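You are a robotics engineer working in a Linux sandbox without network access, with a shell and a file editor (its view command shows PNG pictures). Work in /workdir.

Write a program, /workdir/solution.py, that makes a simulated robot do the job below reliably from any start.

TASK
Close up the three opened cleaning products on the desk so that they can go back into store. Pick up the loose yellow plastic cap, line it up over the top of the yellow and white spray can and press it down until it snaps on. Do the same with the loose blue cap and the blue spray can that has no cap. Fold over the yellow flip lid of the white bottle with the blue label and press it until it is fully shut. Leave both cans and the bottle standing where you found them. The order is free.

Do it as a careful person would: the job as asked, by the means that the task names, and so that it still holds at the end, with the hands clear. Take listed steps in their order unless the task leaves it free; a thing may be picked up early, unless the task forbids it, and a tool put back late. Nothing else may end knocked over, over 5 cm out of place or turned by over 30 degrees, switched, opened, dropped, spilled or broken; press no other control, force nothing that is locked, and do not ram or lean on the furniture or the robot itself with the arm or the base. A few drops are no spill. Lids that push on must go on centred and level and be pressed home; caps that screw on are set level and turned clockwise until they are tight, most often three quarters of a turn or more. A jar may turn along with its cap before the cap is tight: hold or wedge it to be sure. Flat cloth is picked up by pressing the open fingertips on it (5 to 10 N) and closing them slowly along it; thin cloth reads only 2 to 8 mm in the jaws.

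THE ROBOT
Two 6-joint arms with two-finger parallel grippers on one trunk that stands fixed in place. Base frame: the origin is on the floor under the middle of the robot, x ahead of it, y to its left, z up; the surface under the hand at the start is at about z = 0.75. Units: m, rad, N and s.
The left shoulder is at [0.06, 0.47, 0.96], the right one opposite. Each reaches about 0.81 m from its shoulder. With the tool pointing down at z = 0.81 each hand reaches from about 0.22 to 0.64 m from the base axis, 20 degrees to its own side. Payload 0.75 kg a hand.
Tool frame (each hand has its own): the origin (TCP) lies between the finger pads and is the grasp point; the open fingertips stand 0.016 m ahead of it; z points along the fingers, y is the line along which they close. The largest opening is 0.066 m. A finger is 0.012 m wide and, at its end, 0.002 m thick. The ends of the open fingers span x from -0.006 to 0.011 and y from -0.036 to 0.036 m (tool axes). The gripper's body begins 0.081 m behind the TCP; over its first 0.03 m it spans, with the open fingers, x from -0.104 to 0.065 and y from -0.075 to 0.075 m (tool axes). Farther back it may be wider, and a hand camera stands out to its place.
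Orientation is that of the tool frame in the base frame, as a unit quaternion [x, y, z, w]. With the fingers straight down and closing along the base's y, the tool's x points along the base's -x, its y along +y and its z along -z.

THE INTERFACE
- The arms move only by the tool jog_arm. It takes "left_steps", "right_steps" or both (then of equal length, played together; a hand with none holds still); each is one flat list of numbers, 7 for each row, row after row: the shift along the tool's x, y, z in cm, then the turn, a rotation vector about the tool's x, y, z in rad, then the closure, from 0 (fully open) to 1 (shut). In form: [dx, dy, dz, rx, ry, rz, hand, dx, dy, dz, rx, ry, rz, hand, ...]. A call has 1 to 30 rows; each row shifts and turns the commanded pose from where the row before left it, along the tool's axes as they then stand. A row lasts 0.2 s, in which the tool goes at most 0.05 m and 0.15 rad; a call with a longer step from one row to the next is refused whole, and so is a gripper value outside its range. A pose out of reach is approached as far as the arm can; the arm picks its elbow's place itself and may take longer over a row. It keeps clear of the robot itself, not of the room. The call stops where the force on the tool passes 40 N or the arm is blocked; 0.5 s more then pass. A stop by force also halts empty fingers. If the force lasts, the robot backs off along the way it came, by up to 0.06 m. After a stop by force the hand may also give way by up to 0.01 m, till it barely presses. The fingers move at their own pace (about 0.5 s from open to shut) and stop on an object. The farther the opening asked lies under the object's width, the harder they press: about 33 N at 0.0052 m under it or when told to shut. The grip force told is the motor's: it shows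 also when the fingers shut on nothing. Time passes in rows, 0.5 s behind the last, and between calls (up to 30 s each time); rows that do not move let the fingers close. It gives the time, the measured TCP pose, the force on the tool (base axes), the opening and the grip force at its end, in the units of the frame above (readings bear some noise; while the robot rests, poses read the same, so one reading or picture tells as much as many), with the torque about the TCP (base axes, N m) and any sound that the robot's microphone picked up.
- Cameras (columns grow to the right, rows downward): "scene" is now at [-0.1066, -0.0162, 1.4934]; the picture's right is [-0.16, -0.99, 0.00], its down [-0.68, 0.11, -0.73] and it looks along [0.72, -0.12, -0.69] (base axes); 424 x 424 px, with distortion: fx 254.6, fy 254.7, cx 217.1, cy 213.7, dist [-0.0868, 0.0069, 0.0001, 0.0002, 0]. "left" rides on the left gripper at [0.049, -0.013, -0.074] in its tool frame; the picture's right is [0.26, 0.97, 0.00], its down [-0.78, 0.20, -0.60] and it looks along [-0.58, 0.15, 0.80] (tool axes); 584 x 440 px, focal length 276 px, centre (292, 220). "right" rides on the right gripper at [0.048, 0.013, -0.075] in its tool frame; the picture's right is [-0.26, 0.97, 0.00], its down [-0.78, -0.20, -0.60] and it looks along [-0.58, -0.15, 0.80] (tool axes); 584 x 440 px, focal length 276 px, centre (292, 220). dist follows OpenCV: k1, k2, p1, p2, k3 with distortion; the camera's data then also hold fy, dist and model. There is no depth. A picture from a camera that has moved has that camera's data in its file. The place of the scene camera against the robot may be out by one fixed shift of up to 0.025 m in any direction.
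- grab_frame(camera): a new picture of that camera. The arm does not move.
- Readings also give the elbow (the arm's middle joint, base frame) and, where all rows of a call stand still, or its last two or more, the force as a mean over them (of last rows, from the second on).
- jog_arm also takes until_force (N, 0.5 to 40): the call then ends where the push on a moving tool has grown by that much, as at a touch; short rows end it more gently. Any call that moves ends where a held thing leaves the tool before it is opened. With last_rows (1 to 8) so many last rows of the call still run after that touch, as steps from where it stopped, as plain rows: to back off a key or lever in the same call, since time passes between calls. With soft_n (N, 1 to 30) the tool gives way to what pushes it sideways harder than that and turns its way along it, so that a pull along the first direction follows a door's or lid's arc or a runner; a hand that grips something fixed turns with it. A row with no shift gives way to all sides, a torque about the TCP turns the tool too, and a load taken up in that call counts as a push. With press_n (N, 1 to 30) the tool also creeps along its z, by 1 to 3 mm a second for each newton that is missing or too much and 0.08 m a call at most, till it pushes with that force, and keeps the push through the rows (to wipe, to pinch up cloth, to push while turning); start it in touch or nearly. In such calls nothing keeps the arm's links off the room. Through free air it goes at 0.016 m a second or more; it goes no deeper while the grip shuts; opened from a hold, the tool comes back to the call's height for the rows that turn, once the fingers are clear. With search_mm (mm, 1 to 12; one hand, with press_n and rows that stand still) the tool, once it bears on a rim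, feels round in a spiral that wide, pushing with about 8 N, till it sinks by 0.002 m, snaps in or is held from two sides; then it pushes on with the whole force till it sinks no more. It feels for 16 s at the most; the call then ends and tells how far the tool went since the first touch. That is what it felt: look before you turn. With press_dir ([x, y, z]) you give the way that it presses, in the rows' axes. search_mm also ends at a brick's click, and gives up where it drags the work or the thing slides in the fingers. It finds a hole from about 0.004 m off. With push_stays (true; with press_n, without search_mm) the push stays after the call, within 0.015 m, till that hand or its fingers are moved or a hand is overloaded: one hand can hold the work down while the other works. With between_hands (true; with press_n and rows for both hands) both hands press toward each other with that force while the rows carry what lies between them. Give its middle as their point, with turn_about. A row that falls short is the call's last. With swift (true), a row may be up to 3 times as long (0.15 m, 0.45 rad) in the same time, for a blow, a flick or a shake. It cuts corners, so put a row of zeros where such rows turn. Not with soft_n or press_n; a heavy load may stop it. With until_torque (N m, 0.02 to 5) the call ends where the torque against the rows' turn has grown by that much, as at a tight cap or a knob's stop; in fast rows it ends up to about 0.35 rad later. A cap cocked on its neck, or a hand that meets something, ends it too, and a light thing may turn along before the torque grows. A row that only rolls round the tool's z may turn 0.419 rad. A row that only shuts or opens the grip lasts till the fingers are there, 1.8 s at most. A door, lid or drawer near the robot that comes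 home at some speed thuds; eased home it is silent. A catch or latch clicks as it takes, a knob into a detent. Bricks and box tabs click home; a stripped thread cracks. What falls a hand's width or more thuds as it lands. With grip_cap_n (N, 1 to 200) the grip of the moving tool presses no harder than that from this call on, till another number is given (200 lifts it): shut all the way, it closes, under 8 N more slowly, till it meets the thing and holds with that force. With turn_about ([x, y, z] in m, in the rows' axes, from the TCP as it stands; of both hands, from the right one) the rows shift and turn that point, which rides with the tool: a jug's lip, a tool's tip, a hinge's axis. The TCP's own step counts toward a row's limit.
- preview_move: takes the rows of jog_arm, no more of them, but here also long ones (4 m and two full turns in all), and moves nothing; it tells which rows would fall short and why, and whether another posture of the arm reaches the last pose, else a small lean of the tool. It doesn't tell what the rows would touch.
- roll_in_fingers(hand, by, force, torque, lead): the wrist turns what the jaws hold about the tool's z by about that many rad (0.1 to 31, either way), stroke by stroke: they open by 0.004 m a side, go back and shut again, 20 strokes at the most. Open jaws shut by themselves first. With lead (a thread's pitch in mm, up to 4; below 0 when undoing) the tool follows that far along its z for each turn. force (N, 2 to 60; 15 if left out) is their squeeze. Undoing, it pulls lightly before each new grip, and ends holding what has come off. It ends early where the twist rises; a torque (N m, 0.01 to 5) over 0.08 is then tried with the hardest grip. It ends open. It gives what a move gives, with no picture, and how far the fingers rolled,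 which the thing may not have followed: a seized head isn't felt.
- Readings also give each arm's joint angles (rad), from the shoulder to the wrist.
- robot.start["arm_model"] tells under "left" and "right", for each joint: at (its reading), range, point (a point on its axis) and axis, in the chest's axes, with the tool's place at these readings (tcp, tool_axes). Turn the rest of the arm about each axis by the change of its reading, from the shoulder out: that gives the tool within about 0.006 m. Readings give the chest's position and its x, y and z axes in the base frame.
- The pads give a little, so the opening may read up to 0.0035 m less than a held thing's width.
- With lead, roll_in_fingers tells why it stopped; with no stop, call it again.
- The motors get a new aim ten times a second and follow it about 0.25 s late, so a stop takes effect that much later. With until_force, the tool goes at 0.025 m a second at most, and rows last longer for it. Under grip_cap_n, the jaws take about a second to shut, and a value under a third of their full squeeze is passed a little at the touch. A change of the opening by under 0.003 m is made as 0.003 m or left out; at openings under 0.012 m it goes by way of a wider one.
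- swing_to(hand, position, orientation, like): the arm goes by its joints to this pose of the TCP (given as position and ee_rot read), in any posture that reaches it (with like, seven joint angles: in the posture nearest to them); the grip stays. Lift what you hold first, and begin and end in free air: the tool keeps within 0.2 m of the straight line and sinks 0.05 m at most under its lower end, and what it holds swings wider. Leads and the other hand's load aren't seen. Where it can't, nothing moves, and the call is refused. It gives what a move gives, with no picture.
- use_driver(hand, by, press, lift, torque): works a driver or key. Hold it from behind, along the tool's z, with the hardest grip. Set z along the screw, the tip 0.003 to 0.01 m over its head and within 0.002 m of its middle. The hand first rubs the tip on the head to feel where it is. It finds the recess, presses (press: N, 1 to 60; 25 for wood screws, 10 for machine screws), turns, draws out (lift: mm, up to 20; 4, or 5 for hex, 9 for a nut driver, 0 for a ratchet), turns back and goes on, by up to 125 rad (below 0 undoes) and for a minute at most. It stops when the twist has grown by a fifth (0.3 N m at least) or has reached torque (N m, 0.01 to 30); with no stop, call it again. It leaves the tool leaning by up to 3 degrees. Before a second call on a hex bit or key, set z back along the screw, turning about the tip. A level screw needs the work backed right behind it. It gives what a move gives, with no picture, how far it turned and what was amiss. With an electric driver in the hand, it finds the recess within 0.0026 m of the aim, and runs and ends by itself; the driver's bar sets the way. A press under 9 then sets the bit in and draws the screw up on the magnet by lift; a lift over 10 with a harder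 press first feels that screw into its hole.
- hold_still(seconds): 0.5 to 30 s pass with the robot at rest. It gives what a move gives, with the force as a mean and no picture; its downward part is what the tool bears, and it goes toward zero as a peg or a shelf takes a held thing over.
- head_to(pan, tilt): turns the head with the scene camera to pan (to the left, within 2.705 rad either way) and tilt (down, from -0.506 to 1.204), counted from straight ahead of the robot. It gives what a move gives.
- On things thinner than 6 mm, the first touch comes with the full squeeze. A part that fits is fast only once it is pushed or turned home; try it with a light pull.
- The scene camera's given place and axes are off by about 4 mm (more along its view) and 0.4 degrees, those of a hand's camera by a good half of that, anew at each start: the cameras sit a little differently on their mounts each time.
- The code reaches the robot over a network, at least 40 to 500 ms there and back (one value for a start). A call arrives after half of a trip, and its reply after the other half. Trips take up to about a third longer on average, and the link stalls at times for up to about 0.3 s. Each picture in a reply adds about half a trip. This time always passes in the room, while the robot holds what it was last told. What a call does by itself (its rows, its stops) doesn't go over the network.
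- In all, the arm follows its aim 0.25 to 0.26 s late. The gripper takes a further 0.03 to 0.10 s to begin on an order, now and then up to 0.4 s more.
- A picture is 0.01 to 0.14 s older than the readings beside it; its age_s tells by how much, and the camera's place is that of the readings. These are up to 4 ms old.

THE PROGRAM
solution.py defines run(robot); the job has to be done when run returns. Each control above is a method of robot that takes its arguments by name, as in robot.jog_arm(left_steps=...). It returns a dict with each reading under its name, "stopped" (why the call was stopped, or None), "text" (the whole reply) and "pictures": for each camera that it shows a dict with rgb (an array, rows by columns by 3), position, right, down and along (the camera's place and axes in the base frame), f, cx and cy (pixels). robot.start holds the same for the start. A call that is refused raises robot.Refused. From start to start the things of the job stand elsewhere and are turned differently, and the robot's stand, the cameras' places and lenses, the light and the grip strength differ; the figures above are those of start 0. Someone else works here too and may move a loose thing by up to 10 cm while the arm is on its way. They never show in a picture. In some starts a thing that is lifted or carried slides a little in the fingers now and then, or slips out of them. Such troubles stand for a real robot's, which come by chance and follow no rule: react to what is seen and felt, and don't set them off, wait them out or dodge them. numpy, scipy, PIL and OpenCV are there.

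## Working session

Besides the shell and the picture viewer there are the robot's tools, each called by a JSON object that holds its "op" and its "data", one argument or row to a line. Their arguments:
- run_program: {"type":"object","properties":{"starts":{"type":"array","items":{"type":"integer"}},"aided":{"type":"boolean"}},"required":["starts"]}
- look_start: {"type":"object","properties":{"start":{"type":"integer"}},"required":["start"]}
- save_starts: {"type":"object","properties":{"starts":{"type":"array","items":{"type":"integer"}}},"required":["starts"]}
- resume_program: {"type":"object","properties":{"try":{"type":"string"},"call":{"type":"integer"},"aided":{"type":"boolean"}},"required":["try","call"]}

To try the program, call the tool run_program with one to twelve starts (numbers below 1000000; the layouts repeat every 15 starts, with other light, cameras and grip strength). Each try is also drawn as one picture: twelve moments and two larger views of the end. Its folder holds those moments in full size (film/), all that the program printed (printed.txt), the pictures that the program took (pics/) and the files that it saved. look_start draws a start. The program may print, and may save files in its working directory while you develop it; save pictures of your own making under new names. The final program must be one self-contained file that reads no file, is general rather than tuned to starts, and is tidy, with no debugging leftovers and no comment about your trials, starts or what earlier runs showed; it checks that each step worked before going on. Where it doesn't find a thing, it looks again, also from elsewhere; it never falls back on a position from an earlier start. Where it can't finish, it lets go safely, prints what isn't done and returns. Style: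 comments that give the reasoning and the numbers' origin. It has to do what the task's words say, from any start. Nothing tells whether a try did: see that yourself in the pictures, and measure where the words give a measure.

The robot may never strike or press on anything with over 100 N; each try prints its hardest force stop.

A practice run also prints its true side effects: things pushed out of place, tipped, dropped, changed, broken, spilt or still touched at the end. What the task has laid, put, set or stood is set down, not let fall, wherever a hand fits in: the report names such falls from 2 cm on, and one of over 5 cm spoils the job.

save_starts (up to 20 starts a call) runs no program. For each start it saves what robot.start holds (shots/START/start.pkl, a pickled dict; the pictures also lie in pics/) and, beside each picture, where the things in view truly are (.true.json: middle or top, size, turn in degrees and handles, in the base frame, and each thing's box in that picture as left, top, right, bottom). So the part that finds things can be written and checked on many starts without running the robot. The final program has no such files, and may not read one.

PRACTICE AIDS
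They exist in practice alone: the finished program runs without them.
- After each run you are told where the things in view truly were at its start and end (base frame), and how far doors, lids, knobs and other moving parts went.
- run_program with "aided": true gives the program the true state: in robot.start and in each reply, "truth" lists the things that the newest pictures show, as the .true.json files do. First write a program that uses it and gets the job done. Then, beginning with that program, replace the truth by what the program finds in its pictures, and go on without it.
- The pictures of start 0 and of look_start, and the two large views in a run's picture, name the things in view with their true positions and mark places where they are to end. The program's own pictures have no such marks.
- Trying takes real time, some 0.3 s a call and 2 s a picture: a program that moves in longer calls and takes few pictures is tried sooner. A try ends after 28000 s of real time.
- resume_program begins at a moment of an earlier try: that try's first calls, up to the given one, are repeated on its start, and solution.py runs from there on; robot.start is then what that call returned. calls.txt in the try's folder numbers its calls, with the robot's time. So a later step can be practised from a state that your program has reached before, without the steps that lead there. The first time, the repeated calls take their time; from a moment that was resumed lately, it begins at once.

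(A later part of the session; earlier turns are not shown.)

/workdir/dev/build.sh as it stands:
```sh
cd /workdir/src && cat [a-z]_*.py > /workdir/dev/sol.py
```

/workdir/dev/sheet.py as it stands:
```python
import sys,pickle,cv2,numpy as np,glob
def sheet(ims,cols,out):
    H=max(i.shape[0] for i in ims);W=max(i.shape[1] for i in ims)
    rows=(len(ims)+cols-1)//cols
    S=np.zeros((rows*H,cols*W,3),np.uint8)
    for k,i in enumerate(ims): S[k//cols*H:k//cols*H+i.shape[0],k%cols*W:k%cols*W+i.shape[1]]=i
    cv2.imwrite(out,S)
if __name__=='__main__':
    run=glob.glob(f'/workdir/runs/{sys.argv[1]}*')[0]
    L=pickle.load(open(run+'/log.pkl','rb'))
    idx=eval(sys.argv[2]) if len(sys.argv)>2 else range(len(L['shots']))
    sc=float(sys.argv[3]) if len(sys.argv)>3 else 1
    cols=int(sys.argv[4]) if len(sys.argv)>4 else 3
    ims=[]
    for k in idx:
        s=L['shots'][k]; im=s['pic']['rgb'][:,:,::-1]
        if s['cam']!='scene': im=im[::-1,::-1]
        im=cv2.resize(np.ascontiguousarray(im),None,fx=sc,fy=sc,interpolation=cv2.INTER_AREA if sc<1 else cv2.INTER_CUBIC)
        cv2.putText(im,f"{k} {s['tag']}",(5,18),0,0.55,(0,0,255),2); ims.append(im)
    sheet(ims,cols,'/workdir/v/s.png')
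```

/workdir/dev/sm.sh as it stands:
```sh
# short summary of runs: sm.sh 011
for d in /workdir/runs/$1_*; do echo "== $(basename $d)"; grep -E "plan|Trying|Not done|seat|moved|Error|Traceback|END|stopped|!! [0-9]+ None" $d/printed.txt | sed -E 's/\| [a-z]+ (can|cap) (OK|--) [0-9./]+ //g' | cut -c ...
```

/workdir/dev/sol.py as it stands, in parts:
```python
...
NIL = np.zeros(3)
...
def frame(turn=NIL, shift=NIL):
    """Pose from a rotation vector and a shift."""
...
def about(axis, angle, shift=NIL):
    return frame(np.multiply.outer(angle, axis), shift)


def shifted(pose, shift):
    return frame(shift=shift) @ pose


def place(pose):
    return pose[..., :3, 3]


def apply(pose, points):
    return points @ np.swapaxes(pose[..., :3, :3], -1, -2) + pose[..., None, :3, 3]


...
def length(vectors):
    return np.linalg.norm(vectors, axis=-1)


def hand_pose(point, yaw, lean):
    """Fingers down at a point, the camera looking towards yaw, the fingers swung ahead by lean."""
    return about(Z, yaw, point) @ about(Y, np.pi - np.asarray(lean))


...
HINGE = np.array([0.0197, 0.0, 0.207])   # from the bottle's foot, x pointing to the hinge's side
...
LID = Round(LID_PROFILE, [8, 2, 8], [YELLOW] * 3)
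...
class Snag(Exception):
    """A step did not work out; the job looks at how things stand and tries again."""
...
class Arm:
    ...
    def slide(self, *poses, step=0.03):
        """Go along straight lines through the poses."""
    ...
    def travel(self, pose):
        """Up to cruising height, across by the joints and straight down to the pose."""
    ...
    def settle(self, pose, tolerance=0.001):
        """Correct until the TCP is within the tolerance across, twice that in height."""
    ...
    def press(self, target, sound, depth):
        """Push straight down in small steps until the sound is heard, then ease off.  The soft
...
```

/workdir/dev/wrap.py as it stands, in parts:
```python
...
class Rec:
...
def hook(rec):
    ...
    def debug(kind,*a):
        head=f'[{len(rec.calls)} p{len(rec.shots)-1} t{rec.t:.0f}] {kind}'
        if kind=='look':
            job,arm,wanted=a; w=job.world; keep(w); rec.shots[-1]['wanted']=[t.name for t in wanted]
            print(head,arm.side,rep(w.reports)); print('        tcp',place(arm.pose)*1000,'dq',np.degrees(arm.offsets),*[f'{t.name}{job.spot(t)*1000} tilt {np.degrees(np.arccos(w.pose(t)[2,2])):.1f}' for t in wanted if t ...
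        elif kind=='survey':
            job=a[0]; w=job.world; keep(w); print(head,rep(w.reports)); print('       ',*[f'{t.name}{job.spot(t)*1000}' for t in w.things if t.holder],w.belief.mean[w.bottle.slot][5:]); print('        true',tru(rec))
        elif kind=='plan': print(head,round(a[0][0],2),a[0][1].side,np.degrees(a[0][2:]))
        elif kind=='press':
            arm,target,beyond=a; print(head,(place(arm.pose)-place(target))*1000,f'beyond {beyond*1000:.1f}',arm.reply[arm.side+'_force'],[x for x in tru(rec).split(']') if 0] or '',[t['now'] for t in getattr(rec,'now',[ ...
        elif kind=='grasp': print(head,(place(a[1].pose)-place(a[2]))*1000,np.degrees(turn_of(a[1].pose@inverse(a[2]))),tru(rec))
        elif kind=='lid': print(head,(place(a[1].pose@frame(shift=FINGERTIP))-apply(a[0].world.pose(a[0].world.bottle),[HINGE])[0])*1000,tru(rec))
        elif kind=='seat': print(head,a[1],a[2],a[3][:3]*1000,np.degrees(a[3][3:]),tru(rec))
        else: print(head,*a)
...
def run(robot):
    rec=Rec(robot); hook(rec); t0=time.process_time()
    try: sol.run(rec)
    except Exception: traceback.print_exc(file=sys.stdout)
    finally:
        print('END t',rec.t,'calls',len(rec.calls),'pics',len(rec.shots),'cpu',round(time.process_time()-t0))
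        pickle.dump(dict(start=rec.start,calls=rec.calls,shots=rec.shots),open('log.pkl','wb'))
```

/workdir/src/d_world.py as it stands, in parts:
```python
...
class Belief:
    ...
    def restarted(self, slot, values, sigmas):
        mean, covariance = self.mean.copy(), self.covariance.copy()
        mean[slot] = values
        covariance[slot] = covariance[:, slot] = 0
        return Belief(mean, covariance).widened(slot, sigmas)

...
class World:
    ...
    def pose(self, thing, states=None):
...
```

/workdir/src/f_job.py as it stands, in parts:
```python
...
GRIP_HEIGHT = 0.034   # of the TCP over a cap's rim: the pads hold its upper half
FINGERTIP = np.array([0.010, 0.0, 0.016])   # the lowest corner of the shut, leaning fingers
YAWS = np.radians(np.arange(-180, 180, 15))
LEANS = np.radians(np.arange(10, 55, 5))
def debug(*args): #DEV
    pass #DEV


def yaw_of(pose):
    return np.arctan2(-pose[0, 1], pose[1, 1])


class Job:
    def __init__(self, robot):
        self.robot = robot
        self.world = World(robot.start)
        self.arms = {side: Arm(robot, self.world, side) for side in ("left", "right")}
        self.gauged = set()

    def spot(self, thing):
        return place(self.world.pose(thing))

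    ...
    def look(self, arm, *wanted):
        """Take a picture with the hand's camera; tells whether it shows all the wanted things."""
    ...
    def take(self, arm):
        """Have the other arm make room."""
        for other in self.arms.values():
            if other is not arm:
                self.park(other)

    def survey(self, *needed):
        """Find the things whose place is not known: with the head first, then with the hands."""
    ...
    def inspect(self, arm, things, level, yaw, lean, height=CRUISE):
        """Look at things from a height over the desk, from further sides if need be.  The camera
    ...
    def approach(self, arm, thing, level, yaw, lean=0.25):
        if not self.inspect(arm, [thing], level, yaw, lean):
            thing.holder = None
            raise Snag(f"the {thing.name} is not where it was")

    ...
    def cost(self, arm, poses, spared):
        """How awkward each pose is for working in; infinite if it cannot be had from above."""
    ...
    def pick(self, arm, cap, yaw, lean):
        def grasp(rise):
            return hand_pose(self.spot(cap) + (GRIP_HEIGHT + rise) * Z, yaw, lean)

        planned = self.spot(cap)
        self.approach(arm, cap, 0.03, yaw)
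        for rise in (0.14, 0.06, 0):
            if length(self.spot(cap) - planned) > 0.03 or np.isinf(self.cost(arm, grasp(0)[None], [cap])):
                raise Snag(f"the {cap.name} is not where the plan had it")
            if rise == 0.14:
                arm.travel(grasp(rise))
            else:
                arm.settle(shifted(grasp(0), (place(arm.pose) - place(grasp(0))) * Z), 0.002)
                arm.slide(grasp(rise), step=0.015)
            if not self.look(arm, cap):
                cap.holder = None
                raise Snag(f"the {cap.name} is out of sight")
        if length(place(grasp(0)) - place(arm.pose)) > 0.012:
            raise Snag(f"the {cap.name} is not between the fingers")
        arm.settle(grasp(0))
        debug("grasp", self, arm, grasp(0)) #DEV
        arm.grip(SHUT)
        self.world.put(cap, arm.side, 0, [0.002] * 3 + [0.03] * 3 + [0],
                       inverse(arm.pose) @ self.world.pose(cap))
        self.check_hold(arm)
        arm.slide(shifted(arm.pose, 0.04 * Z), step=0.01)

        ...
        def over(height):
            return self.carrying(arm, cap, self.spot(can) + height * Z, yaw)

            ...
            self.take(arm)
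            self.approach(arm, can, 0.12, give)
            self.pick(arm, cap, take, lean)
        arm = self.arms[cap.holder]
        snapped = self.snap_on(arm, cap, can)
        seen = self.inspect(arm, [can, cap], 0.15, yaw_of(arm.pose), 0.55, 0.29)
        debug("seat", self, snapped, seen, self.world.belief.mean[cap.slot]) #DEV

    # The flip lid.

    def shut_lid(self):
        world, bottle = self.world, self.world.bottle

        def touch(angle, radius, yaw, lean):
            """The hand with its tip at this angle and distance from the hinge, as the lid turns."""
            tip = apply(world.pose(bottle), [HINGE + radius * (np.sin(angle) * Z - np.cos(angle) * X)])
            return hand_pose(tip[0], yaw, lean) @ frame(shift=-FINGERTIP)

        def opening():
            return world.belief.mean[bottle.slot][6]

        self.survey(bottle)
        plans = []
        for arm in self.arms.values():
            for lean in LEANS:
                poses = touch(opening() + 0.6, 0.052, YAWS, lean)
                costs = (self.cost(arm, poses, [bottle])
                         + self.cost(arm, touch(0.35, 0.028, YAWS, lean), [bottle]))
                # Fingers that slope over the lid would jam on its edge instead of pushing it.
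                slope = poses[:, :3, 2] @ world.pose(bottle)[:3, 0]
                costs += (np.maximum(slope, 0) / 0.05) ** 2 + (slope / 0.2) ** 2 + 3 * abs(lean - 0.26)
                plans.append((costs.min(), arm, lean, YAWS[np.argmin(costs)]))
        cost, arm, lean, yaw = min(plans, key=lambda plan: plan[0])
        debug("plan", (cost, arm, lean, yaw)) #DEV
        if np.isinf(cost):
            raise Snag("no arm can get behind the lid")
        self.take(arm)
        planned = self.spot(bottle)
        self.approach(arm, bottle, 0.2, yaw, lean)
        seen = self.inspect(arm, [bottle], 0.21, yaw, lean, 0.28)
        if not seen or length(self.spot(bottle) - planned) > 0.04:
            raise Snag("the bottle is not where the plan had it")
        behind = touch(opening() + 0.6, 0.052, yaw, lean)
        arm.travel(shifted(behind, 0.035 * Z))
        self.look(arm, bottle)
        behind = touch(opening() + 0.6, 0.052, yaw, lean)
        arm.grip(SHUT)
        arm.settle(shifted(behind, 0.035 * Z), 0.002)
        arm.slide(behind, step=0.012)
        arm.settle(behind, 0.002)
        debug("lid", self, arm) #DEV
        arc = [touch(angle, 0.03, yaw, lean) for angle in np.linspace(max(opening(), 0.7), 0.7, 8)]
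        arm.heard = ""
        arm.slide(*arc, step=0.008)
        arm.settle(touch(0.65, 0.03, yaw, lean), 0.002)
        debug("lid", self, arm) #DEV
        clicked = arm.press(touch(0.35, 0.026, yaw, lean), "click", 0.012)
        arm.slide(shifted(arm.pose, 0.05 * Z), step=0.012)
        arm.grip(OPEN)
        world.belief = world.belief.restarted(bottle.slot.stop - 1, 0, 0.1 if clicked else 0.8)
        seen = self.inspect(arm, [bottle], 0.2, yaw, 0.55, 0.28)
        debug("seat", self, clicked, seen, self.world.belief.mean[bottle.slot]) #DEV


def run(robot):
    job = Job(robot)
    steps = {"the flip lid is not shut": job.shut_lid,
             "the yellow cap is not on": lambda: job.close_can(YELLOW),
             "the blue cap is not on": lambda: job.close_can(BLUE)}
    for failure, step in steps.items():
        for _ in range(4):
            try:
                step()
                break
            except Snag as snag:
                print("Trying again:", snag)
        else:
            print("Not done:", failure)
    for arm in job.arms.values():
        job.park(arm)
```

```bash
cd /workdir; for s in 1 2 5; do echo == $s; sed -n 1,40p runs/011_start$s/printed.txt | cut -c1-260 | awk '/seat/{print;exit}{print}'; done; cat dev/ov.py
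```

```text
== 1
[4 p0 t9] survey yellow can OK 1.00/0.87/0.90 | blue can OK 1.00/0.93/0.92 | bottle OK 1.00/0.97/0.97 | yellow cap OK 0.56/0.98/0.98 | blue cap OK 0.57/0.72/0.72
        yellow can[505.4 -64.6 750.9] blue can[ 357.3 -254.3  750.9] bottle[360.8 138.  750.9] yellow cap[236.   -3.5 750.9] blue cap[ 234.  -227.9  750.9] [0. 2.]
        true polish[487. -68. 847.] freshener[ 341. -255.  847.] flip[370. 130. 974.]a110.0
[4 p0 t9] plan 0.19 left [ 15. -90.]
[6 p1 t18] gauged left [-1.2  1.  -2.4  0.3  3.4 -0.1]
[6 p1 t18] look left bottle OK 0.90/0.97/0.97 | yellow can OK 1.00/1.00/0.92 | blue can OK 1.00/1.00/0.96 | yellow cap OK 0.43/0.97/0.97 | blue cap OK 0.72/1.00/1.00
        tcp [ 359.1  217.4 1070.3] dq [-0.4  0.2 -0.   0.5  3.3 -3.5] bottle[330.4 130.4 747.9] tilt 0.0
[8 p2 t20] look left bottle OK 0.90/0.96/0.96 | yellow can OK 0.90/1.00/0.96 | blue can OK 1.00/1.00/0.96 | yellow cap OK 0.57/0.96/0.96 | blue cap OK 0.68/1.00/1.00
        tcp [ 339.9  167.5 1029.7] dq [-0.1 -0.  -0.1  0.3  3.4 -3.2] bottle[328.6 129.2 749.1] tilt 0.0
[10 p3 t22] look left bottle OK 0.56/1.00/1.00 | yellow can OK 1.00/1.00/0.90 | blue can OK 1.00/1.00/0.94 | yellow cap OK 0.70/0.95/0.95
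        tcp [ 390.7  119.7 1037.7] dq [ 0.2  0.3 -0.3  0.3  3.3 -2.9] bottle[329.  126.1 748.7] tilt 0.0
[12 p3 t25] lid [41.9  0.2 29.6] polish[487. -68. 847.] freshener[ 341. -255.  847.] flip[370. 130. 974.]a110.0 cream[340. 130. 853.] cap[220. -10. 776.]
[14 p3 t29] lid [-24.    0.4  18.4] polish[487. -68. 847.] freshener[ 341. -255.  847.] flip[155. 136. 903.]a119.2 cream[244. 133. 816.]t61 cap[220. -10. 776.] cap[ 220. -230.  776.]
[15 p3 t30] press [-0.7  0.6  7.5] beyond 0.8 [11.9, -14.1, 2.9]  [119.2] [0, 0, 61, 0, 0]
[16 p3 t30] press [-0.5 -0.7  4. ] beyond 0.5 [2.3, -1.1, 4.5]  [119.2] [0, 0, 61, 0, 0]
[17 p3 t31] press [0.7 1.2 3.4] beyond 2.9 [0.5, -2.5, 6.7]  [119.2] [0, 0, 61, 0, 0]
[18 p3 t32] press [ 0.9 -2.6  1.9] beyond 4.4 [-9.3, 11.6, -5.4]  [119.2] [0, 0, 61, 0, 0]
[19 p3 t33] press [-1.4  0.6 -3.5] beyond 2.3 [1.8, -2.3, 4.7]  [119.2] [0, 0, 61, 0, 0]
[20 p3 t33] press [-0.4  0.9 -5.7] beyond 3.0 [1.2, -2.1, 7.3]  [119.2] [0, 0, 61, 0, 0]
[21 p3 t34] press [-0.4 -0.5 -9.1] beyond 2.6 [2.5, -2.5, 6.3]  [119.2] [0, 0, 61, 0, 0]
[22 p3 t35] press [ -0.7   0.2 -11.3] beyond 3.5 [0.6, -1.9, 5.2]  [119.2] [0, 0, 61, 0, 0]
[23 p3 t36] press [  1.2  -1.1 -13.5] beyond 4.3 [-11.1, 11.3, -2.9]  [119.2] [0, 0, 61, 0, 0]
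[28 p4 t41] look left bottle -- 0.47/0.00/0.00 | bottle -- 0.31/0.25/0.25 | yellow can OK 1.00/1.00/0.96 | blue can OK 0.78/1.00/0.97 | yellow cap OK 0.65/1.00/1.00 | blue cap OK 0.60/1.00/1.00
        tcp [ 339.8  219.3 1032.9] dq [ 0.1 -0.1 -0.4  0.3  3.7 -3. ] bottle[328.7 128.2 751.8] tilt 0.0
[32 p5 t48] look left bottle -- 0.49/0.12/0.12 | bottle -- 0.52/0.13/0.13 | bottle -- 0.58/0.30/0.30 | yellow can OK 0.66/1.00/0.96 | blue can -- 0.22/1.00/1.00 | yellow cap -- 0.15/1.00/1.00 | blue cap OK 0.86/1.00/1.00
        tcp [ 279.7  206.8 1031.6] dq [ 0.2 -0.  -0.5  0.2  3.5 -2.7] bottle[329.2 127.1 751.8] tilt 0.0
[36 p6 t56] look left bottle -- 0.32/0.32/0.32 | bottle -- 0.23/0.28/0.28 | bottle -- 0.10/0.59/0.59 | yellow can OK 0.87/1.00/0.99 | blue can OK 0.53/1.00/0.94 | blue cap OK 0.56/1.00/1.00
        tcp [ 397.9  188.1 1028.9] dq [ 0.2  0.1 -0.4  0.3  3.4 -2.8] bottle[329.2 127.  750.7] tilt 0.0
[36 p6 t56] seat False False [329.2 127.   -0. ] [-0.  -0.  -0.8  0. ] polish[487. -68. 847.] freshener[ 341. -255.  847.] flip[155. 134. 903.]a119.1 cream[245. 132. 816.]t62 cap[220. -10. 776.]
== 2
[4 p0 t10] survey yellow can OK 1.00/0.72/0.83 | blue can OK 1.00/0.87/0.89 | bottle OK 1.00/0.98/0.98 | yellow cap OK 1.00/0.99/0.99 | blue cap OK 1.00/0.90/0.90
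        yellow can[381.9 -83.7 755.2] blue can[ 525.  -223.8  755.2] bottle[391.2 125.1 755.2] yellow cap[271.2 -14.7 755.2] blue cap[ 270.8 -235.4  755.2] [-0.  2.]
        true polish[383. -79. 847.] freshener[ 525. -219.  847.] flip[421. 130. 974.]a110.0
[4 p0 t10] plan 0.76 left [ 25. -90.]
[6 p1 t20] gauged left [-0.  -0.2  3.1 -0.1 -1.4 -2.3]
[6 p1 t20] look left bottle OK 0.93/0.98/0.98 | yellow can OK 0.76/1.00/1.00 | blue can OK 0.86/1.00/0.95 | yellow cap OK 1.00/1.00/1.00 | blue cap OK 0.35/1.00/1.00
        tcp [ 403.7  236.9 1080.4] dq [-0.1 -0.2 -0.2  0.2 -1.7  2.8] bottle[396.1 133.4 751.8] tilt 0.0
[8 p2 t23] look left bottle OK 0.93/0.98/0.98 | yellow can OK 0.72/1.00/0.95 | blue can OK 0.74/1.00/0.96 | yellow cap OK 1.00/1.00/1.00 | blue cap OK 0.53/1.00/1.00
        tcp [ 407.4  193.1 1029.3] dq [ 0.1 -0.2 -0.2  0.1 -1.8  3. ] bottle[396.3 132.3 751.7] tilt 0.0
[10 p3 t25] look left bottle OK 0.46/0.88/0.88 | yellow can OK 0.58/1.00/0.98 | blue can OK 1.00/1.00/0.97 | yellow cap OK 0.51/0.86/0.86 | blue cap -- 0.18/0.00/0.00
        tcp [ 459.9  128.7 1045.2] dq [ 0.1 -0.1 -0.4  0.1 -1.8  3.1] bottle[397.7 131.9 751.8] tilt 0.0
[17 p3 t34] lid [43.4  0.1 30.6] polish[383. -79. 847.] freshener[ 525. -219.  847.] flip[421. 130. 974.]a110.0 cream[390. 130. 853.] cap[270. -10. 776.]
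[19 p3 t39] lid [-25.6  -0.7  17.8] polish[383. -79. 847.] freshener[ 525. -219.  847.] flip[196. 128. 812.]a149.9 cream[307. 128. 773.]t90 cap[270. -10. 776.] cap[ 270. -230.  776.]
[20 p3 t40] press [1.2 1.2 7.3] beyond 1.4 [5.3, -4.4, 5.0]  [149.9] [0, 0, 90, 0, 0]
[21 p3 t41] press [-0.5 -0.   3.7] beyond 0.8 [5.1, -2.8, 5.4]  [149.9] [0, 0, 90, 0, 0]
[22 p3 t42] press [-1.5  0.2  3.1] beyond 3.4 [3.8, -2.0, 5.3]  [149.9] [0, 0, 90, 0, 0]
[23 p3 t43] press [-0.7 -0.4  2.1] beyond 5.4 [1.4, 0.0, 6.7]  [149.9] [0, 0, 90, 0, 0]
[24 p3 t44] press [ 1.1  0.9 -0.7] beyond 5.6 [1.8, -1.1, 6.9]  [149.9] [0, 0, 90, 0, 0]
[25 p3 t45] press [-0.3 -1.  -4.4] beyond 5.0 [-2.3, 2.6, 3.2]  [149.9] [0, 0, 90, 0, 0]
[26 p3 t46] press [-0.3 -0.7 -5.1] beyond 7.3 [10.2, -6.3, 2.6]  [149.9] [0, 0, 90, 0, 0]
[27 p3 t47] press [-0.9  0.2 -9.4] beyond 6.0 [12.8, -9.3, 1.7]  [149.9] [0, 0, 90, 0, 0]
[28 p3 t48] press [ -0.4   0.2 -11.7] beyond 6.7 [1.6, -0.7, 6.8]  [149.9] [0, 0, 90, 0, 0]
[29 p3 t49] press [  1.5  -1.  -14.2] beyond 7.1 [-11.5, 10.2, -1.9]  [149.9] [0, 0, 90, 0, 0]
[34 p4 t55] look left bottle -- 0.44/0.07/0.07 | bottle -- 0.47/0.17/0.17 | bottle -- 0.46/0.30/0.30 | yellow can OK 0.59/1.00/0.96 | blue can OK 1.00/1.00/0.99 | yellow cap OK 1.00/1.00/1.00 | blue cap OK 0.48/1.00/1.00
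        tcp [ 412.3  230.7 1032.1] dq [ 0.  -0.1 -0.4  0.1 -1.8  3.2] bottle[397.9 131.9 751.5] tilt 0.0
[36 p5 t59] look left bottle -- 0.52/0.00/0.00 | bottle -- 0.52/0.00/0.00 | bottle -- 0.07/1.00/1.00 | yellow can OK 0.37/1.00/0.93 | blue can OK 0.63/1.00/0.98 | yellow cap -- 0.26/1.00/1.00 | blue cap OK 1.00/1.00/1.00
        tcp [ 342.3  213.4 1034. ] dq [ 0.  -0.1 -0.3  0.1 -1.9  3.2] bottle[397.7 131.7 751.2] tilt 0.0
[40 p6 t68] look left bottle -- 0.25/0.36/0.36 | bottle -- 0.40/0.53/0.53 | bottle -- 0.43/0.39/0.39 | yellow can OK 0.96/1.00/0.96 | blue can OK 0.39/1.00/0.96 | blue cap OK 0.59/1.00/1.00
        tcp [ 470.1  200.6 1023.1] dq [ 0.  -0.1 -0.4  0.1 -1.8  3.2] bottle[397.8 131.9 751.5] tilt 0.0
[40 p6 t68] seat False False [397.8 131.9   0. ] [ 0.   0.  -0.6  0. ] polish[383. -79. 847.] freshener[ 525. -219.  847.] flip[196. 128. 812.]a149.9 cream[307. 128. 773.]t90 cap[270. -10. 776.]
== 5
[4 p0 t6] survey yellow can OK 1.00/0.92/0.95 | blue can OK 1.00/0.87/0.90 | bottle OK 1.00/1.00/1.00 | yellow cap OK 1.00/0.99/0.99 | blue cap OK 1.00/0.96/0.96
        yellow can[ 548.4 -272.1  754.6] blue can[ 359.  -346.8  754.6] bottle[448.3 142.  754.6] yellow cap[327.8   0.4 754.6] blue cap[ 329.5 -221.6  754.6] [0. 2.]
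        true polish[ 540. -283.  847.] freshener[ 349. -355.  847.] flip[471. 130. 974.]a110.0
[4 p0 t6] plan 1.65 left [ 40. -90.]
[6 p1 t15] gauged left [-0.2  0.9  1.1  1.7  0.8 -0.7]
[6 p1 t15] look left bottle OK 0.96/0.99/0.99 | yellow can OK 0.93/1.00/0.93 | blue can OK 0.85/1.00/0.92 | yellow cap OK 1.00/1.00/1.00 | blue cap OK 1.00/1.00/1.00
        tcp [ 458.8  363.1 1073.3] dq [-0.2  0.  -0.1 -0.1  1.8 -0.9] bottle[436.7 130.5 750.7] tilt 0.0
[8 p2 t18] look left bottle OK 0.95/0.97/0.97 | yellow can OK 0.76/1.00/0.98 | blue can OK 0.94/0.91/0.94 | yellow cap OK 1.00/1.00/1.00 | blue cap OK 0.78/1.00/1.00
        tcp [ 448.7  246.2 1029.5] dq [-0.4 -0.1 -0.1 -0.1  1.9 -1. ] bottle[436.3 131.7 751.2] tilt 0.0
[10 p3 t20] look left bottle OK 0.37/0.95/0.95 | yellow can OK 1.00/1.00/0.96 | blue can OK 0.64/1.00/0.95 | blue cap OK 1.00/1.00/1.00
        tcp [ 499.7  135.2 1039.3] dq [-0.3 -0.1 -0.2 -0.1  1.9 -0.9] bottle[436.4 131.2 751.3] tilt 0.0
[13 p3 t24] lid [41.1 -0.1 30.5] polish[ 540. -283.  847.] freshener[ 349. -355.  847.] flip[471. 130. 974.]a110.0 cream[440. 130. 853.] cap[320. -10. 776.]
[14 p3 t27] lid [-22.6  -0.   15.4] polish[ 540. -283.  847.] freshener[ 349. -355.  847.] flip[441. 130. 966.]a16.0 cream[440. 130. 853.] cap[320. -10. 776.] cap[ 320. -230.  776.]
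[15 p3 t28] press [ 0.2 -0.5  3.3] beyond -0.2 [17.7, -7.6, 0.6]  [9.1] [0, 0, 0, 0, 0]
   !! 16 click None
[16 p3 t29] press [-1.1 -0.5  1.8] beyond 1.2 [15.9, -7.9, -0.6]  [-0.0] [0, 0, 0, 0, 0]
[21 p4 t34] look left bottle OK 0.52/0.97/0.97 | yellow can OK 1.00/1.00/0.99 | blue can OK 0.94/0.98/0.94 | yellow cap OK 1.00/1.00/1.00 | blue cap OK 0.63/1.00/1.00
        tcp [ 448.9  223.2 1031.6] dq [-0.3 -0.1 -0.1 -0.1  1.9 -0.9] bottle[436.4 131.1 751.1] tilt 0.0
[21 p4 t34] seat True True [436.4 131.1  -0. ] [ 0.   0.  -0.1 -1.2] polish[ 540. -283.  847.] freshener[ 349. -355.  847.] flip[440. 130. 960.]a-0.0 cream[440. 130. 853.] cap[320. -10. 776.]
import sys,pickle,glob,cv2,numpy as np
from sheet import sheet
def load(run): return pickle.load(open(sorted(glob.glob(f'/workdir/runs/{run}*'))[0]+'/log.pkl','rb'))
def draw(s,k,sc=1,marks=True):
    im=cv2.resize(np.ascontiguousarray(s['pic']['rgb'][:,:,::-1]),None,fx=sc,fy=sc,interpolation=cv2.INTER_CUBIC if sc>=1 else cv2.INTER_AREA)
    for name,ok,r in s.get('reports',[]) if marks else []:
        if r is None: continue
        for p,b,sh in zip((r['px']+.5)*sc-.5,r['borne'],r['shown']):
            if sh>.05: cv2.circle(im,(int(round(p[0])),int(round(p[1]))),1,((0,255,0) if ok else (255,255,0)) if b>0.3*sh else (0,0,255) if ok else (255,0,255),-1)
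    if s['cam']!='scene': im=np.ascontiguousarray(im[::-1,::-1])
    cv2.putText(im,str(k),(5,20),0,.7,(0,200,255),2); return im
if __name__=='__main__':
    L=load(sys.argv[1]); sc=float(sys.argv[3]) if len(sys.argv)>3 else 1
    sheet([draw(L['shots'][k],k,sc,len(sys.argv)<6) for k in eval(sys.argv[2])],int(sys.argv[4]) if len(sys.argv)>4 else 3,'/workdir/v/s.png')
```

```bash
cd /workdir; ls runs/011_start1 runs/011_start1/film | head -40; cd dev; python ov.py 011_start5 "[2,3,4]" 1 3; for s in 3 6 10; do echo == $s; grep -E "moved|grasp|!!" ../runs/011_start$s/printed.txt | sed -E 's/ (OK|--) [0-9./]+//g' | cut -c1-110; done
```

```text
runs/011_start1:
calls.txt
film
film.png
log.pkl
pics
printed.txt
solution.py

runs/011_start1/film:
00_0s.png
01_18s.png
02_35s.png
03_55s.png
04_85s.png
05_101s.png
06_116s.png
07_137s.png
08_157s.png
09_193s.png
10_229s.png
11_262s.png
== 3
[102 p26 t222] grasp [1.3 2.  0.9] [ 0.  -0.3  0. ] polish[530. -75. 847.] freshener[ 493. -240.  847.] flip[1
[108 p28 t237] look right blue cap | blue can | yellow can | blue cap moved OK 
[119 p31 t251] look right blue cap | blue can | blue can | yellow can | blue cap moved OK 
   !! 126 snap None
== 6
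[84 p19 t177] grasp [ 0.6  0.3 -0.5] [-0.2  0.3 -0.5] polish[ 334. -173.  847.] freshener[ 422. -365.  847.] f
   !! 122 snap None
[147 p30 t271] grasp [0.6 0.3 0.6] [ 0.1 -0.3  0.7] polish[ 335. -173.  847.] freshener[ 422. -365.  847.] fli
[153 p32 t284] look right blue cap | blue cap | blue can | blue cap moved OK 
[172 p36 t308] look right blue cap | blue cap | blue can | blue can | blue can | blue cap moved OK 
[176 p38 t315] look right blue cap | blue can | blue cap moved OK 
   !! 195 thud, thud stopped in row 11 (right hand): the held thing left the tool; the commanded pose is now t
== 10
[71 p18 t130] grasp [-0.  -0.7 -0.4] [ 0.  -0.2 -0.6] polish[343.  29. 847.] freshener[ 409. -302.  847.] flip
[85 p21 t151] look right blue cap | blue can | blue cap moved OK 
   !! 106 snap None
```

View /workdir/v/s.png

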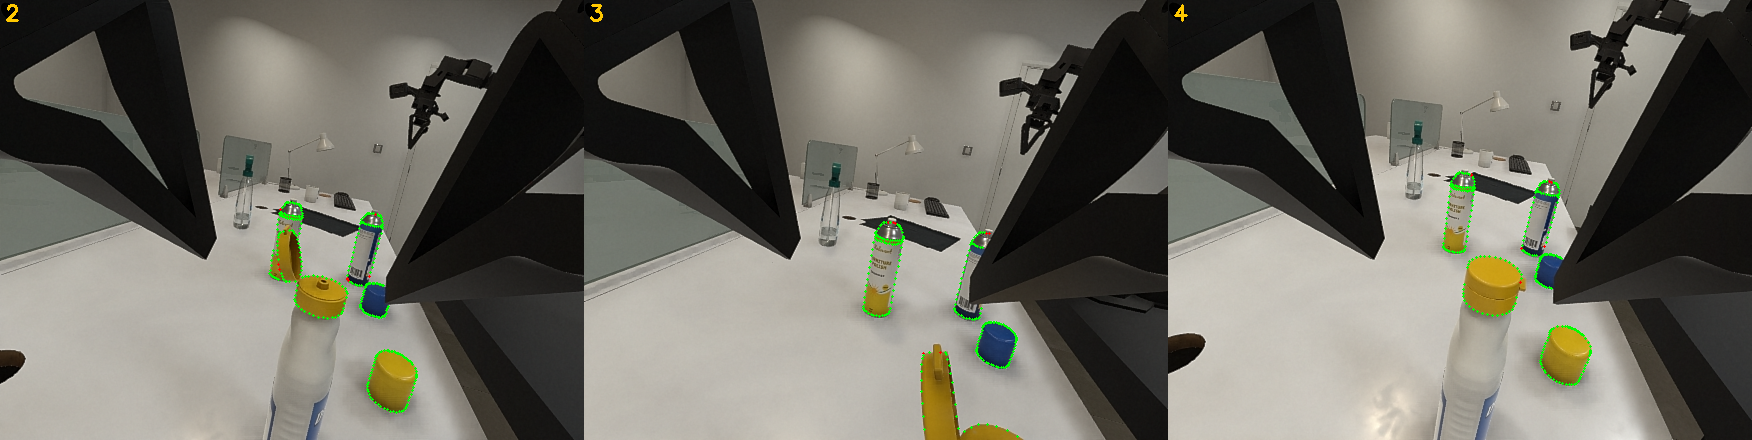

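```bash
cd /workdir; python - <<'EOF'
import re
p='src/f_job.py'; s=open(p).read()
a=s.index("    # The flip lid."); b=s.index("def run(robot):")
s=s[:a]+'''    # The flip lid.

    def lid_angle(self):
        return self.world.belief.mean[self.world.bottle.slot][6]

    def expect_lid(self, angle, sigma):
        self.world.belief = self.world.belief.restarted(self.world.bottle.slot.stop - 1, angle, sigma)

    def touching(self, angle, yaw, lean):
        """The open hand, astride the bottle, with the tip of its rear finger on the lid."""
        bottle, hand = self.world.pose(self.world.bottle), hand_pose(NIL, yaw, lean)
        rear = np.sign(hand[..., :3, 1] @ bottle[:3, 0])[..., None]
        tip = apply(bottle, [HINGE + push_point(angle)])[0]
        return shifted(hand, tip) @ frame(shift=-FINGERTIP * (X + rear * Y + Z))

    def plan_lid(self):
        """The arm, the hand's lean and its yaw for folding the lid over."""
        bottle, plans = self.world.bottle, []
        skews = np.radians([0, -10, 10, -20, 20] * 2)
        yaws = yaw_of(self.world.pose(bottle)) + np.repeat([-np.pi / 2, np.pi / 2], 5) + skews
        for arm in self.arms.values():
            for lean in LEANS:
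                costs = sum(self.cost(arm, self.touching(angle, yaws, lean), [bottle])
                            for angle in (self.lid_angle() + RUN_UP, 0))
                costs += (skews / 0.2) ** 2 + 3 * abs(lean - 0.26)
                plans.append((costs.min(), arm, lean, yaws[np.argmin(costs)]))
        plan = min(plans, key=lambda plan: plan[0])
        debug("plan", plan) #DEV
        if np.isinf(plan[0]):
            raise Snag("no arm can get behind the lid")
        return plan[1:]

    def fold_lid(self, arm, yaw, lean):
        def sweep(first, last):
            arm.slide(*[self.touching(angle, yaw, lean) for angle in np.linspace(first, last, 9)], step=0.008)

        bottle, start = self.world.bottle, self.lid_angle() + RUN_UP
        arm.slide(self.touching(start, yaw, lean), step=0.012)
        arm.settle(self.touching(start, yaw, lean), 0.002)
        debug("lid", self, arm) #DEV
        arm.heard = ""
        if start > 1.4 + RUN_UP:
            # Up to here a lid that jams tilts the bottle by 5 degrees; it falls at about 13.
            stood = self.spot(bottle)
            sweep(start, 1.3)
            self.expect_lid(1.3, 0.3)
            seen = self.look(arm, bottle)
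            debug("lid", self, arm) #DEV
            if not seen or self.lid_angle() > 1.6 or length(self.spot(bottle) - stood) > 0.008:
                arm.slide(shifted(arm.pose, 0.012 * (self.world.pose(bottle)[:3, 0] + Z)), step=0.008)
                raise Snag("the lid does not follow the finger")
            start = 1.3
        sweep(start, 0.3)
        arm.settle(self.touching(0.3, yaw, lean), 0.002)
        debug("lid", self, arm) #DEV
        clicked = arm.press(self.touching(0, yaw, lean), "click", 0.012)
        self.expect_lid(0, 0.1 if clicked else 0.4)
        arm.slide(shifted(arm.pose, 0.05 * Z), step=0.012)
        return clicked

    def shut_lid(self):
        bottle = self.world.bottle
        self.survey(bottle)
        arm, lean, yaw = self.plan_lid()
        self.take(arm)
        planned = self.spot(bottle)
        self.approach(arm, bottle, 0.2, yaw, lean)
        for _ in range(2):
            if length(self.spot(bottle) - planned) > 0.04:
                raise Snag("the bottle is not where the plan had it")
            # The last look is from where the fingertips are still 15 mm above the lid.
            above = self.touching(self.lid_angle() + RUN_UP, yaw, lean)
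            above[2, 3] = self.world.desk + 0.285
            above = above @ frame(shift=-0.02 * Z)
            arm.travel(above)
            if not self.look(arm, bottle):
                raise Snag("the bottle is out of sight")
        clicked = self.fold_lid(arm, yaw, lean)
        seen = self.inspect(arm, [bottle], 0.2, yaw, 0.55, 0.28)
        debug("seat", self, clicked, seen, self.world.belief.mean[bottle.slot]) #DEV


'''+s[b:]
s=s.replace('''FINGERTIP = np.array([0.010, 0.0, 0.016])   # the lowest corner of the shut, leaning fingers
''','''FINGERTIP = np.array([0.008, 0.033, 0.016])   # the lowest corner of an open, leaning finger
RUN_UP = 0.45   # the finger starts this far behind the lid: 13 mm at its edge
''')
s=s.replace('''class Job:''','''def push_point(angle):
    """Where a fingertip holds the lid at this angle, from the hinge in the bottle's axes.

    A lid that is short of upright is pushed on its top, 29 mm from the hinge.  One that leans back
    bears on the finger's pad with its edge.  There the finger rises faster than the edge does:
    friction then helps to turn the lid, whereas it would jam it if the finger went level."""
    if angle < np.pi / 2:
        return about(Y, angle)[:3, :3] @ [-0.029, 0, LID.top]
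    edge = about(Y, angle)[:3, :3] @ [-2 * LID.radius, 0, LID.top]
    return np.array([edge[0], 0, max(0.029 - 0.028 * (angle - np.pi / 2), 0.015)])


class Job:''')
# pick: look only where the cap can be seen
a=s.index("        for rise in (0.14, 0.06, 0):"); b=s.index("        if length(place(grasp(0)) - place(arm.pose)) > 0.012:")
s=s[:a]+'''        # At a rise of 0.045 m the fingertips are just above the cap, which is in view again.
        for rise in (0.045, 0):
            if length(self.spot(cap) - planned) > 0.03 or np.isinf(self.cost(arm, grasp(0)[None], [cap])):
                raise Snag(f"the {cap.name} is not where the plan had it")
            if rise:
                arm.travel(grasp(rise))
            else:
                arm.settle(shifted(grasp(0), (place(arm.pose) - place(grasp(0))) * Z), 0.002)
                arm.slide(grasp(rise), step=0.015)
            if not self.look(arm, cap):
                cap.holder = None
                raise Snag(f"the {cap.name} is out of sight")
'''+s[b:]
s=s.replace('''            except Snag as snag:
                print("Trying again:", snag)
''','''            except Snag as snag:
                print("Trying again:", snag)
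''')
open(p,'w').write(s)
p='dev/wrap.py'; s=open(p).read()
s=s.replace("(place(a[1].pose@frame(shift=FINGERTIP))-apply(a[0].world.pose(a[0].world.bottle),[HINGE])[0])*1000,","(apply(a[1].pose,[FINGERTIP,FINGERTIP*[1,-1,1]])-apply(a[0].world.pose(a[0].world.bottle),[HINGE])[0]).ravel()*1000,np.degrees(a[0].lid_angle()).round(),")
s=s.replace('''    rec=Rec(robot); hook(rec); t0=time.process_time()
''','''    rec=Rec(robot); hook(rec); t0=time.process_time(); out=sys.stdout; sys.stdout=open('debug.txt','w')
''').replace('''        pickle.dump(dict(start''','''        sys.stdout.close(); sys.stdout=out
        print(''.join(l[:140].rstrip()+'\\n' for l in open('debug.txt') if l.startswith(('Trying','Not done','Traceback','END')))[-600:])
        pickle.dump(dict(start''')
open(p,'w').write(s)
EOF
sed -i 's/printed.txt/debug.txt/' dev/sm.sh; sh dev/build.sh; cat solution.py; cd dev; python -c "import wrap"
```

```text
import sys; sys.path.insert(0,'/workdir/dev')
from wrap import run
```

{"op": "run_program", "data": {
  "starts": [1,2,7,9],
  "aided": true
}}

```text
start 1: the program ran to its end; ended at 308 s after 145 calls; force stops 1, the hardest at 40 N; side effects: none; picture: runs/012_start1/film.png
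truly, at the start (base frame, m): furniture polish can middle [0.487, -0.068, 0.847], turned -141.0 degrees; air freshener can middle [0.341, -0.255, 0.847], turned -99.0 degrees; cream cleaner flip lid middle [0.37, 0.13, 0.974], turned to 110.0 degrees (shut 0.0, open 150.0); cream cleaner middle [0.34, 0.13, 0.853], turned -90.0 degrees; lid middle [0.22, -0.01, 0.776], turned -90.0 degrees; lid middle [0.22, -0.23, 0.776], turned -90.0 degrees
truly, at the end (base frame, m): furniture polish can middle [0.487, -0.068, 0.847], turned -141.0 degrees; air freshener can middle [0.341, -0.255, 0.847], turned -99.0 degrees; cream cleaner flip lid middle [0.34, 0.13, 0.96], turned to -0.0 degrees (shut 0.0, open 150.0); squeegee middle [0.24, 0.67, 0.762], turned -90.0 degrees; paper ball middle [0.43, 0.611, 0.766], turned -90.0 degrees; paper cup middle [0.5, 0.73, 0.806], turned -90.0 degrees
truly, parts that move: cream cleaner flip lid turns from 0 (shut) to 150 (open) degrees: 110 at the start, -0 to 110 on the way, -0 at the end; spray trigger turns from 0 (shut) to 19 (open) degrees: -0 at the start, -0 to -0 on the way, -0 at the end
s out of sight
Trying again: the yellow cap or its can is out of sight
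Trying again: the yellow cap or its can is out of sight
Not done: the yellow cap is not on
Trying again: the right arm stopped: stopped in row 9 (right hand): the force on the tool passed its limit at 40 N (the readings are from af
Trying again: the blue cap is out of sight
Trying again: the blue cap is out of sight
Trying again: the right arm stopped: stopped in row 10 (right hand): the held thing left the tool; the commanded pose is now the measured on
Not done: the blue cap is not on
END t 308.0 calls 145 pics 37 cpu 54

start 2: the program ran to its end; ended at 221 s after 132 calls; force stops 0; side effects: none; picture: runs/012_start2/film.png
truly, at the start (base frame, m): furniture polish can middle [0.383, -0.079, 0.847], turned 62.0 degrees; air freshener can middle [0.525, -0.219, 0.847], turned 84.0 degrees; cream cleaner flip lid middle [0.421, 0.13, 0.974], turned to 110.0 degrees (shut 0.0, open 150.0); cream cleaner middle [0.39, 0.13, 0.853], turned -90.0 degrees; lid middle [0.27, -0.01, 0.776], turned -90.0 degrees; lid middle [0.27, -0.23, 0.776], turned -90.0 degrees
truly, at the end (base frame, m): furniture polish can middle [0.384, -0.078, 0.847], turned 62.0 degrees; air freshener can middle [0.525, -0.219, 0.847], turned 84.0 degrees; cream cleaner flip lid middle [0.39, 0.13, 0.96], turned to -0.0 degrees (shut 0.0, open 150.0); squeegee middle [0.29, 0.67, 0.762], turned -90.0 degrees; paper ball middle [0.48, 0.611, 0.766], turned -90.0 degrees; lid middle [0.525, -0.219, 0.94], turned 150.0 degrees
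truly, parts that move: cream cleaner flip lid turns from 0 (shut) to 150 (open) degrees: 110 at the start, -0 to 110 on the way, -0 at the end; spray trigger turns from 0 (shut) to 19 (open) degrees: -0 at the start, -0 to -0 on the way, -0 at the end
END t 220.9 calls 132 pics 28 cpu 34

start 7: the program ran to its end; ended at 274 s after 156 calls; force stops 0; side effects: none; picture: runs/012_start7/film.png
truly, at the start (base frame, m): furniture polish can middle [0.39, 0.336, 0.847], turned -167.0 degrees; air freshener can middle [0.45, 0.21, 0.847], turned -15.0 degrees; cream cleaner flip lid middle [0.239, 0.425, 0.974], turned to 110.0 degrees (shut 0.0, open 150.0); cream cleaner middle [0.218, 0.404, 0.853], turned -45.0 degrees; lid middle [0.233, 0.219, 0.776], turned -45.0 degrees
truly, at the end (base frame, m): furniture polish can middle [0.39, 0.336, 0.847], turned -167.0 degrees; air freshener can middle [0.451, 0.21, 0.847], turned -15.0 degrees; cream cleaner flip lid middle [0.218, 0.404, 0.96], turned to -0.0 degrees (shut 0.0, open 150.0); lid middle [0.39, 0.336, 0.94], turned 91.0 degrees; cream cleaner middle [0.218, 0.404, 0.853], turned -45.0 degrees; lid middle [0.451, 0.21, 0.94], turned -75.0 degrees
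truly, parts that move: cream cleaner flip lid turns from 0 (shut) to 150 (open) degrees: 110 at the start, -0 to 110 on the way, -0 at the end; spray trigger turns from 0 (shut) to 19 (open) degrees: -0 at the start, -0 to -0 on the way, -0 at the end
Trying again: the bottle is not where it was
Trying again: the bottle is not where it was
Trying again: the yellow cap is not where it was
END t 274.0 calls 156 pics 41 cpu 49

start 9: the program ran to its end; ended at 320 s after 137 calls; force stops 0; side effects: polish aerosol/cap is still touched; picture: runs/012_start9/film.png
truly, at the start (base frame, m): furniture polish can middle [0.454, 0.091, 0.847], turned 142.0 degrees; air freshener can middle [0.33, -0.17, 0.847], turned -170.0 degrees; cream cleaner flip lid middle [0.371, 0.13, 0.974], turned to 110.0 degrees (shut 0.0, open 150.0); cream cleaner middle [0.34, 0.13, 0.853], turned -90.0 degrees; lid middle [0.22, -0.01, 0.776], turned -90.0 degrees; lid middle [0.22, -0.23, 0.776], turned -90.0 degrees
truly, at the end (base frame, m): furniture polish can middle [0.454, 0.091, 0.847], turned 142.0 degrees; air freshener can middle [0.33, -0.17, 0.847], turned -170.0 degrees; cream cleaner flip lid middle [0.34, 0.13, 0.96], turned to -0.0 degrees (shut 0.0, open 150.0); lid middle [0.273, 0.522, 1.119], turned 101.0 degrees; squeegee middle [0.24, 0.67, 0.762], turned -90.0 degrees; paper ball middle [0.43, 0.611, 0.766], turned -90.0 degrees; spray nozzle middle [0.683, -0.441, 0.995], turned to 0.0 degrees (shut 0.0, open 90.0); spray head middle [0.666, -0.39, 0.884], turned -71.0 degrees; spray trigger middle [0.676, -0.419, 0.96], turned to -0.0 degrees (shut 0.0, open 19.0); paper cup middle [0.5, 0.73, 0.806], turned -90.0 degrees
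truly, parts that move: cream cleaner flip lid turns from 0 (shut) to 150 (open) degrees: 110 at the start, -0 to 110 on the way, -0 at the end; spray nozzle turns from 0 (shut) to 90 (open) degrees: 0 at the start, 0 to 0 on the way, 0 at the end; spray trigger turns from 0 (shut) to 19 (open) degrees: -0 at the start, -0 to -0 on the way, -0 at the end
/workdir/dev/wrap.py:31: RuntimeWarning: invalid value encountered in arccos
  print(head,arm.side,rep(w.reports)); print('        tcp',place(arm.pose)*1000,'dq',np.degrees(arm.offsets),*[f'{t.name}{job.spot(t)*1000} tilt {np.degrees(np.arccos(w.pose(t)[2,2])):.1f}' for t in wanted if t.holder])
Trying again: the yellow cap or its can is out of sight
Trying again: the yellow cap or its can is out of sight
Trying again: the yellow cap or its can is out of sight
Trying again: the yellow cap or its can is out of sight
Not done: the yellow cap is not on
Trying again: the blue cap is out of sight
Trying again: the blue cap is out of sight
Trying again: the blue cap is out of sight
Trying again: the blue cap is out of sight
Not done: the blue cap is not on
END t 319.6 calls 137 pics 37 cpu 54
```

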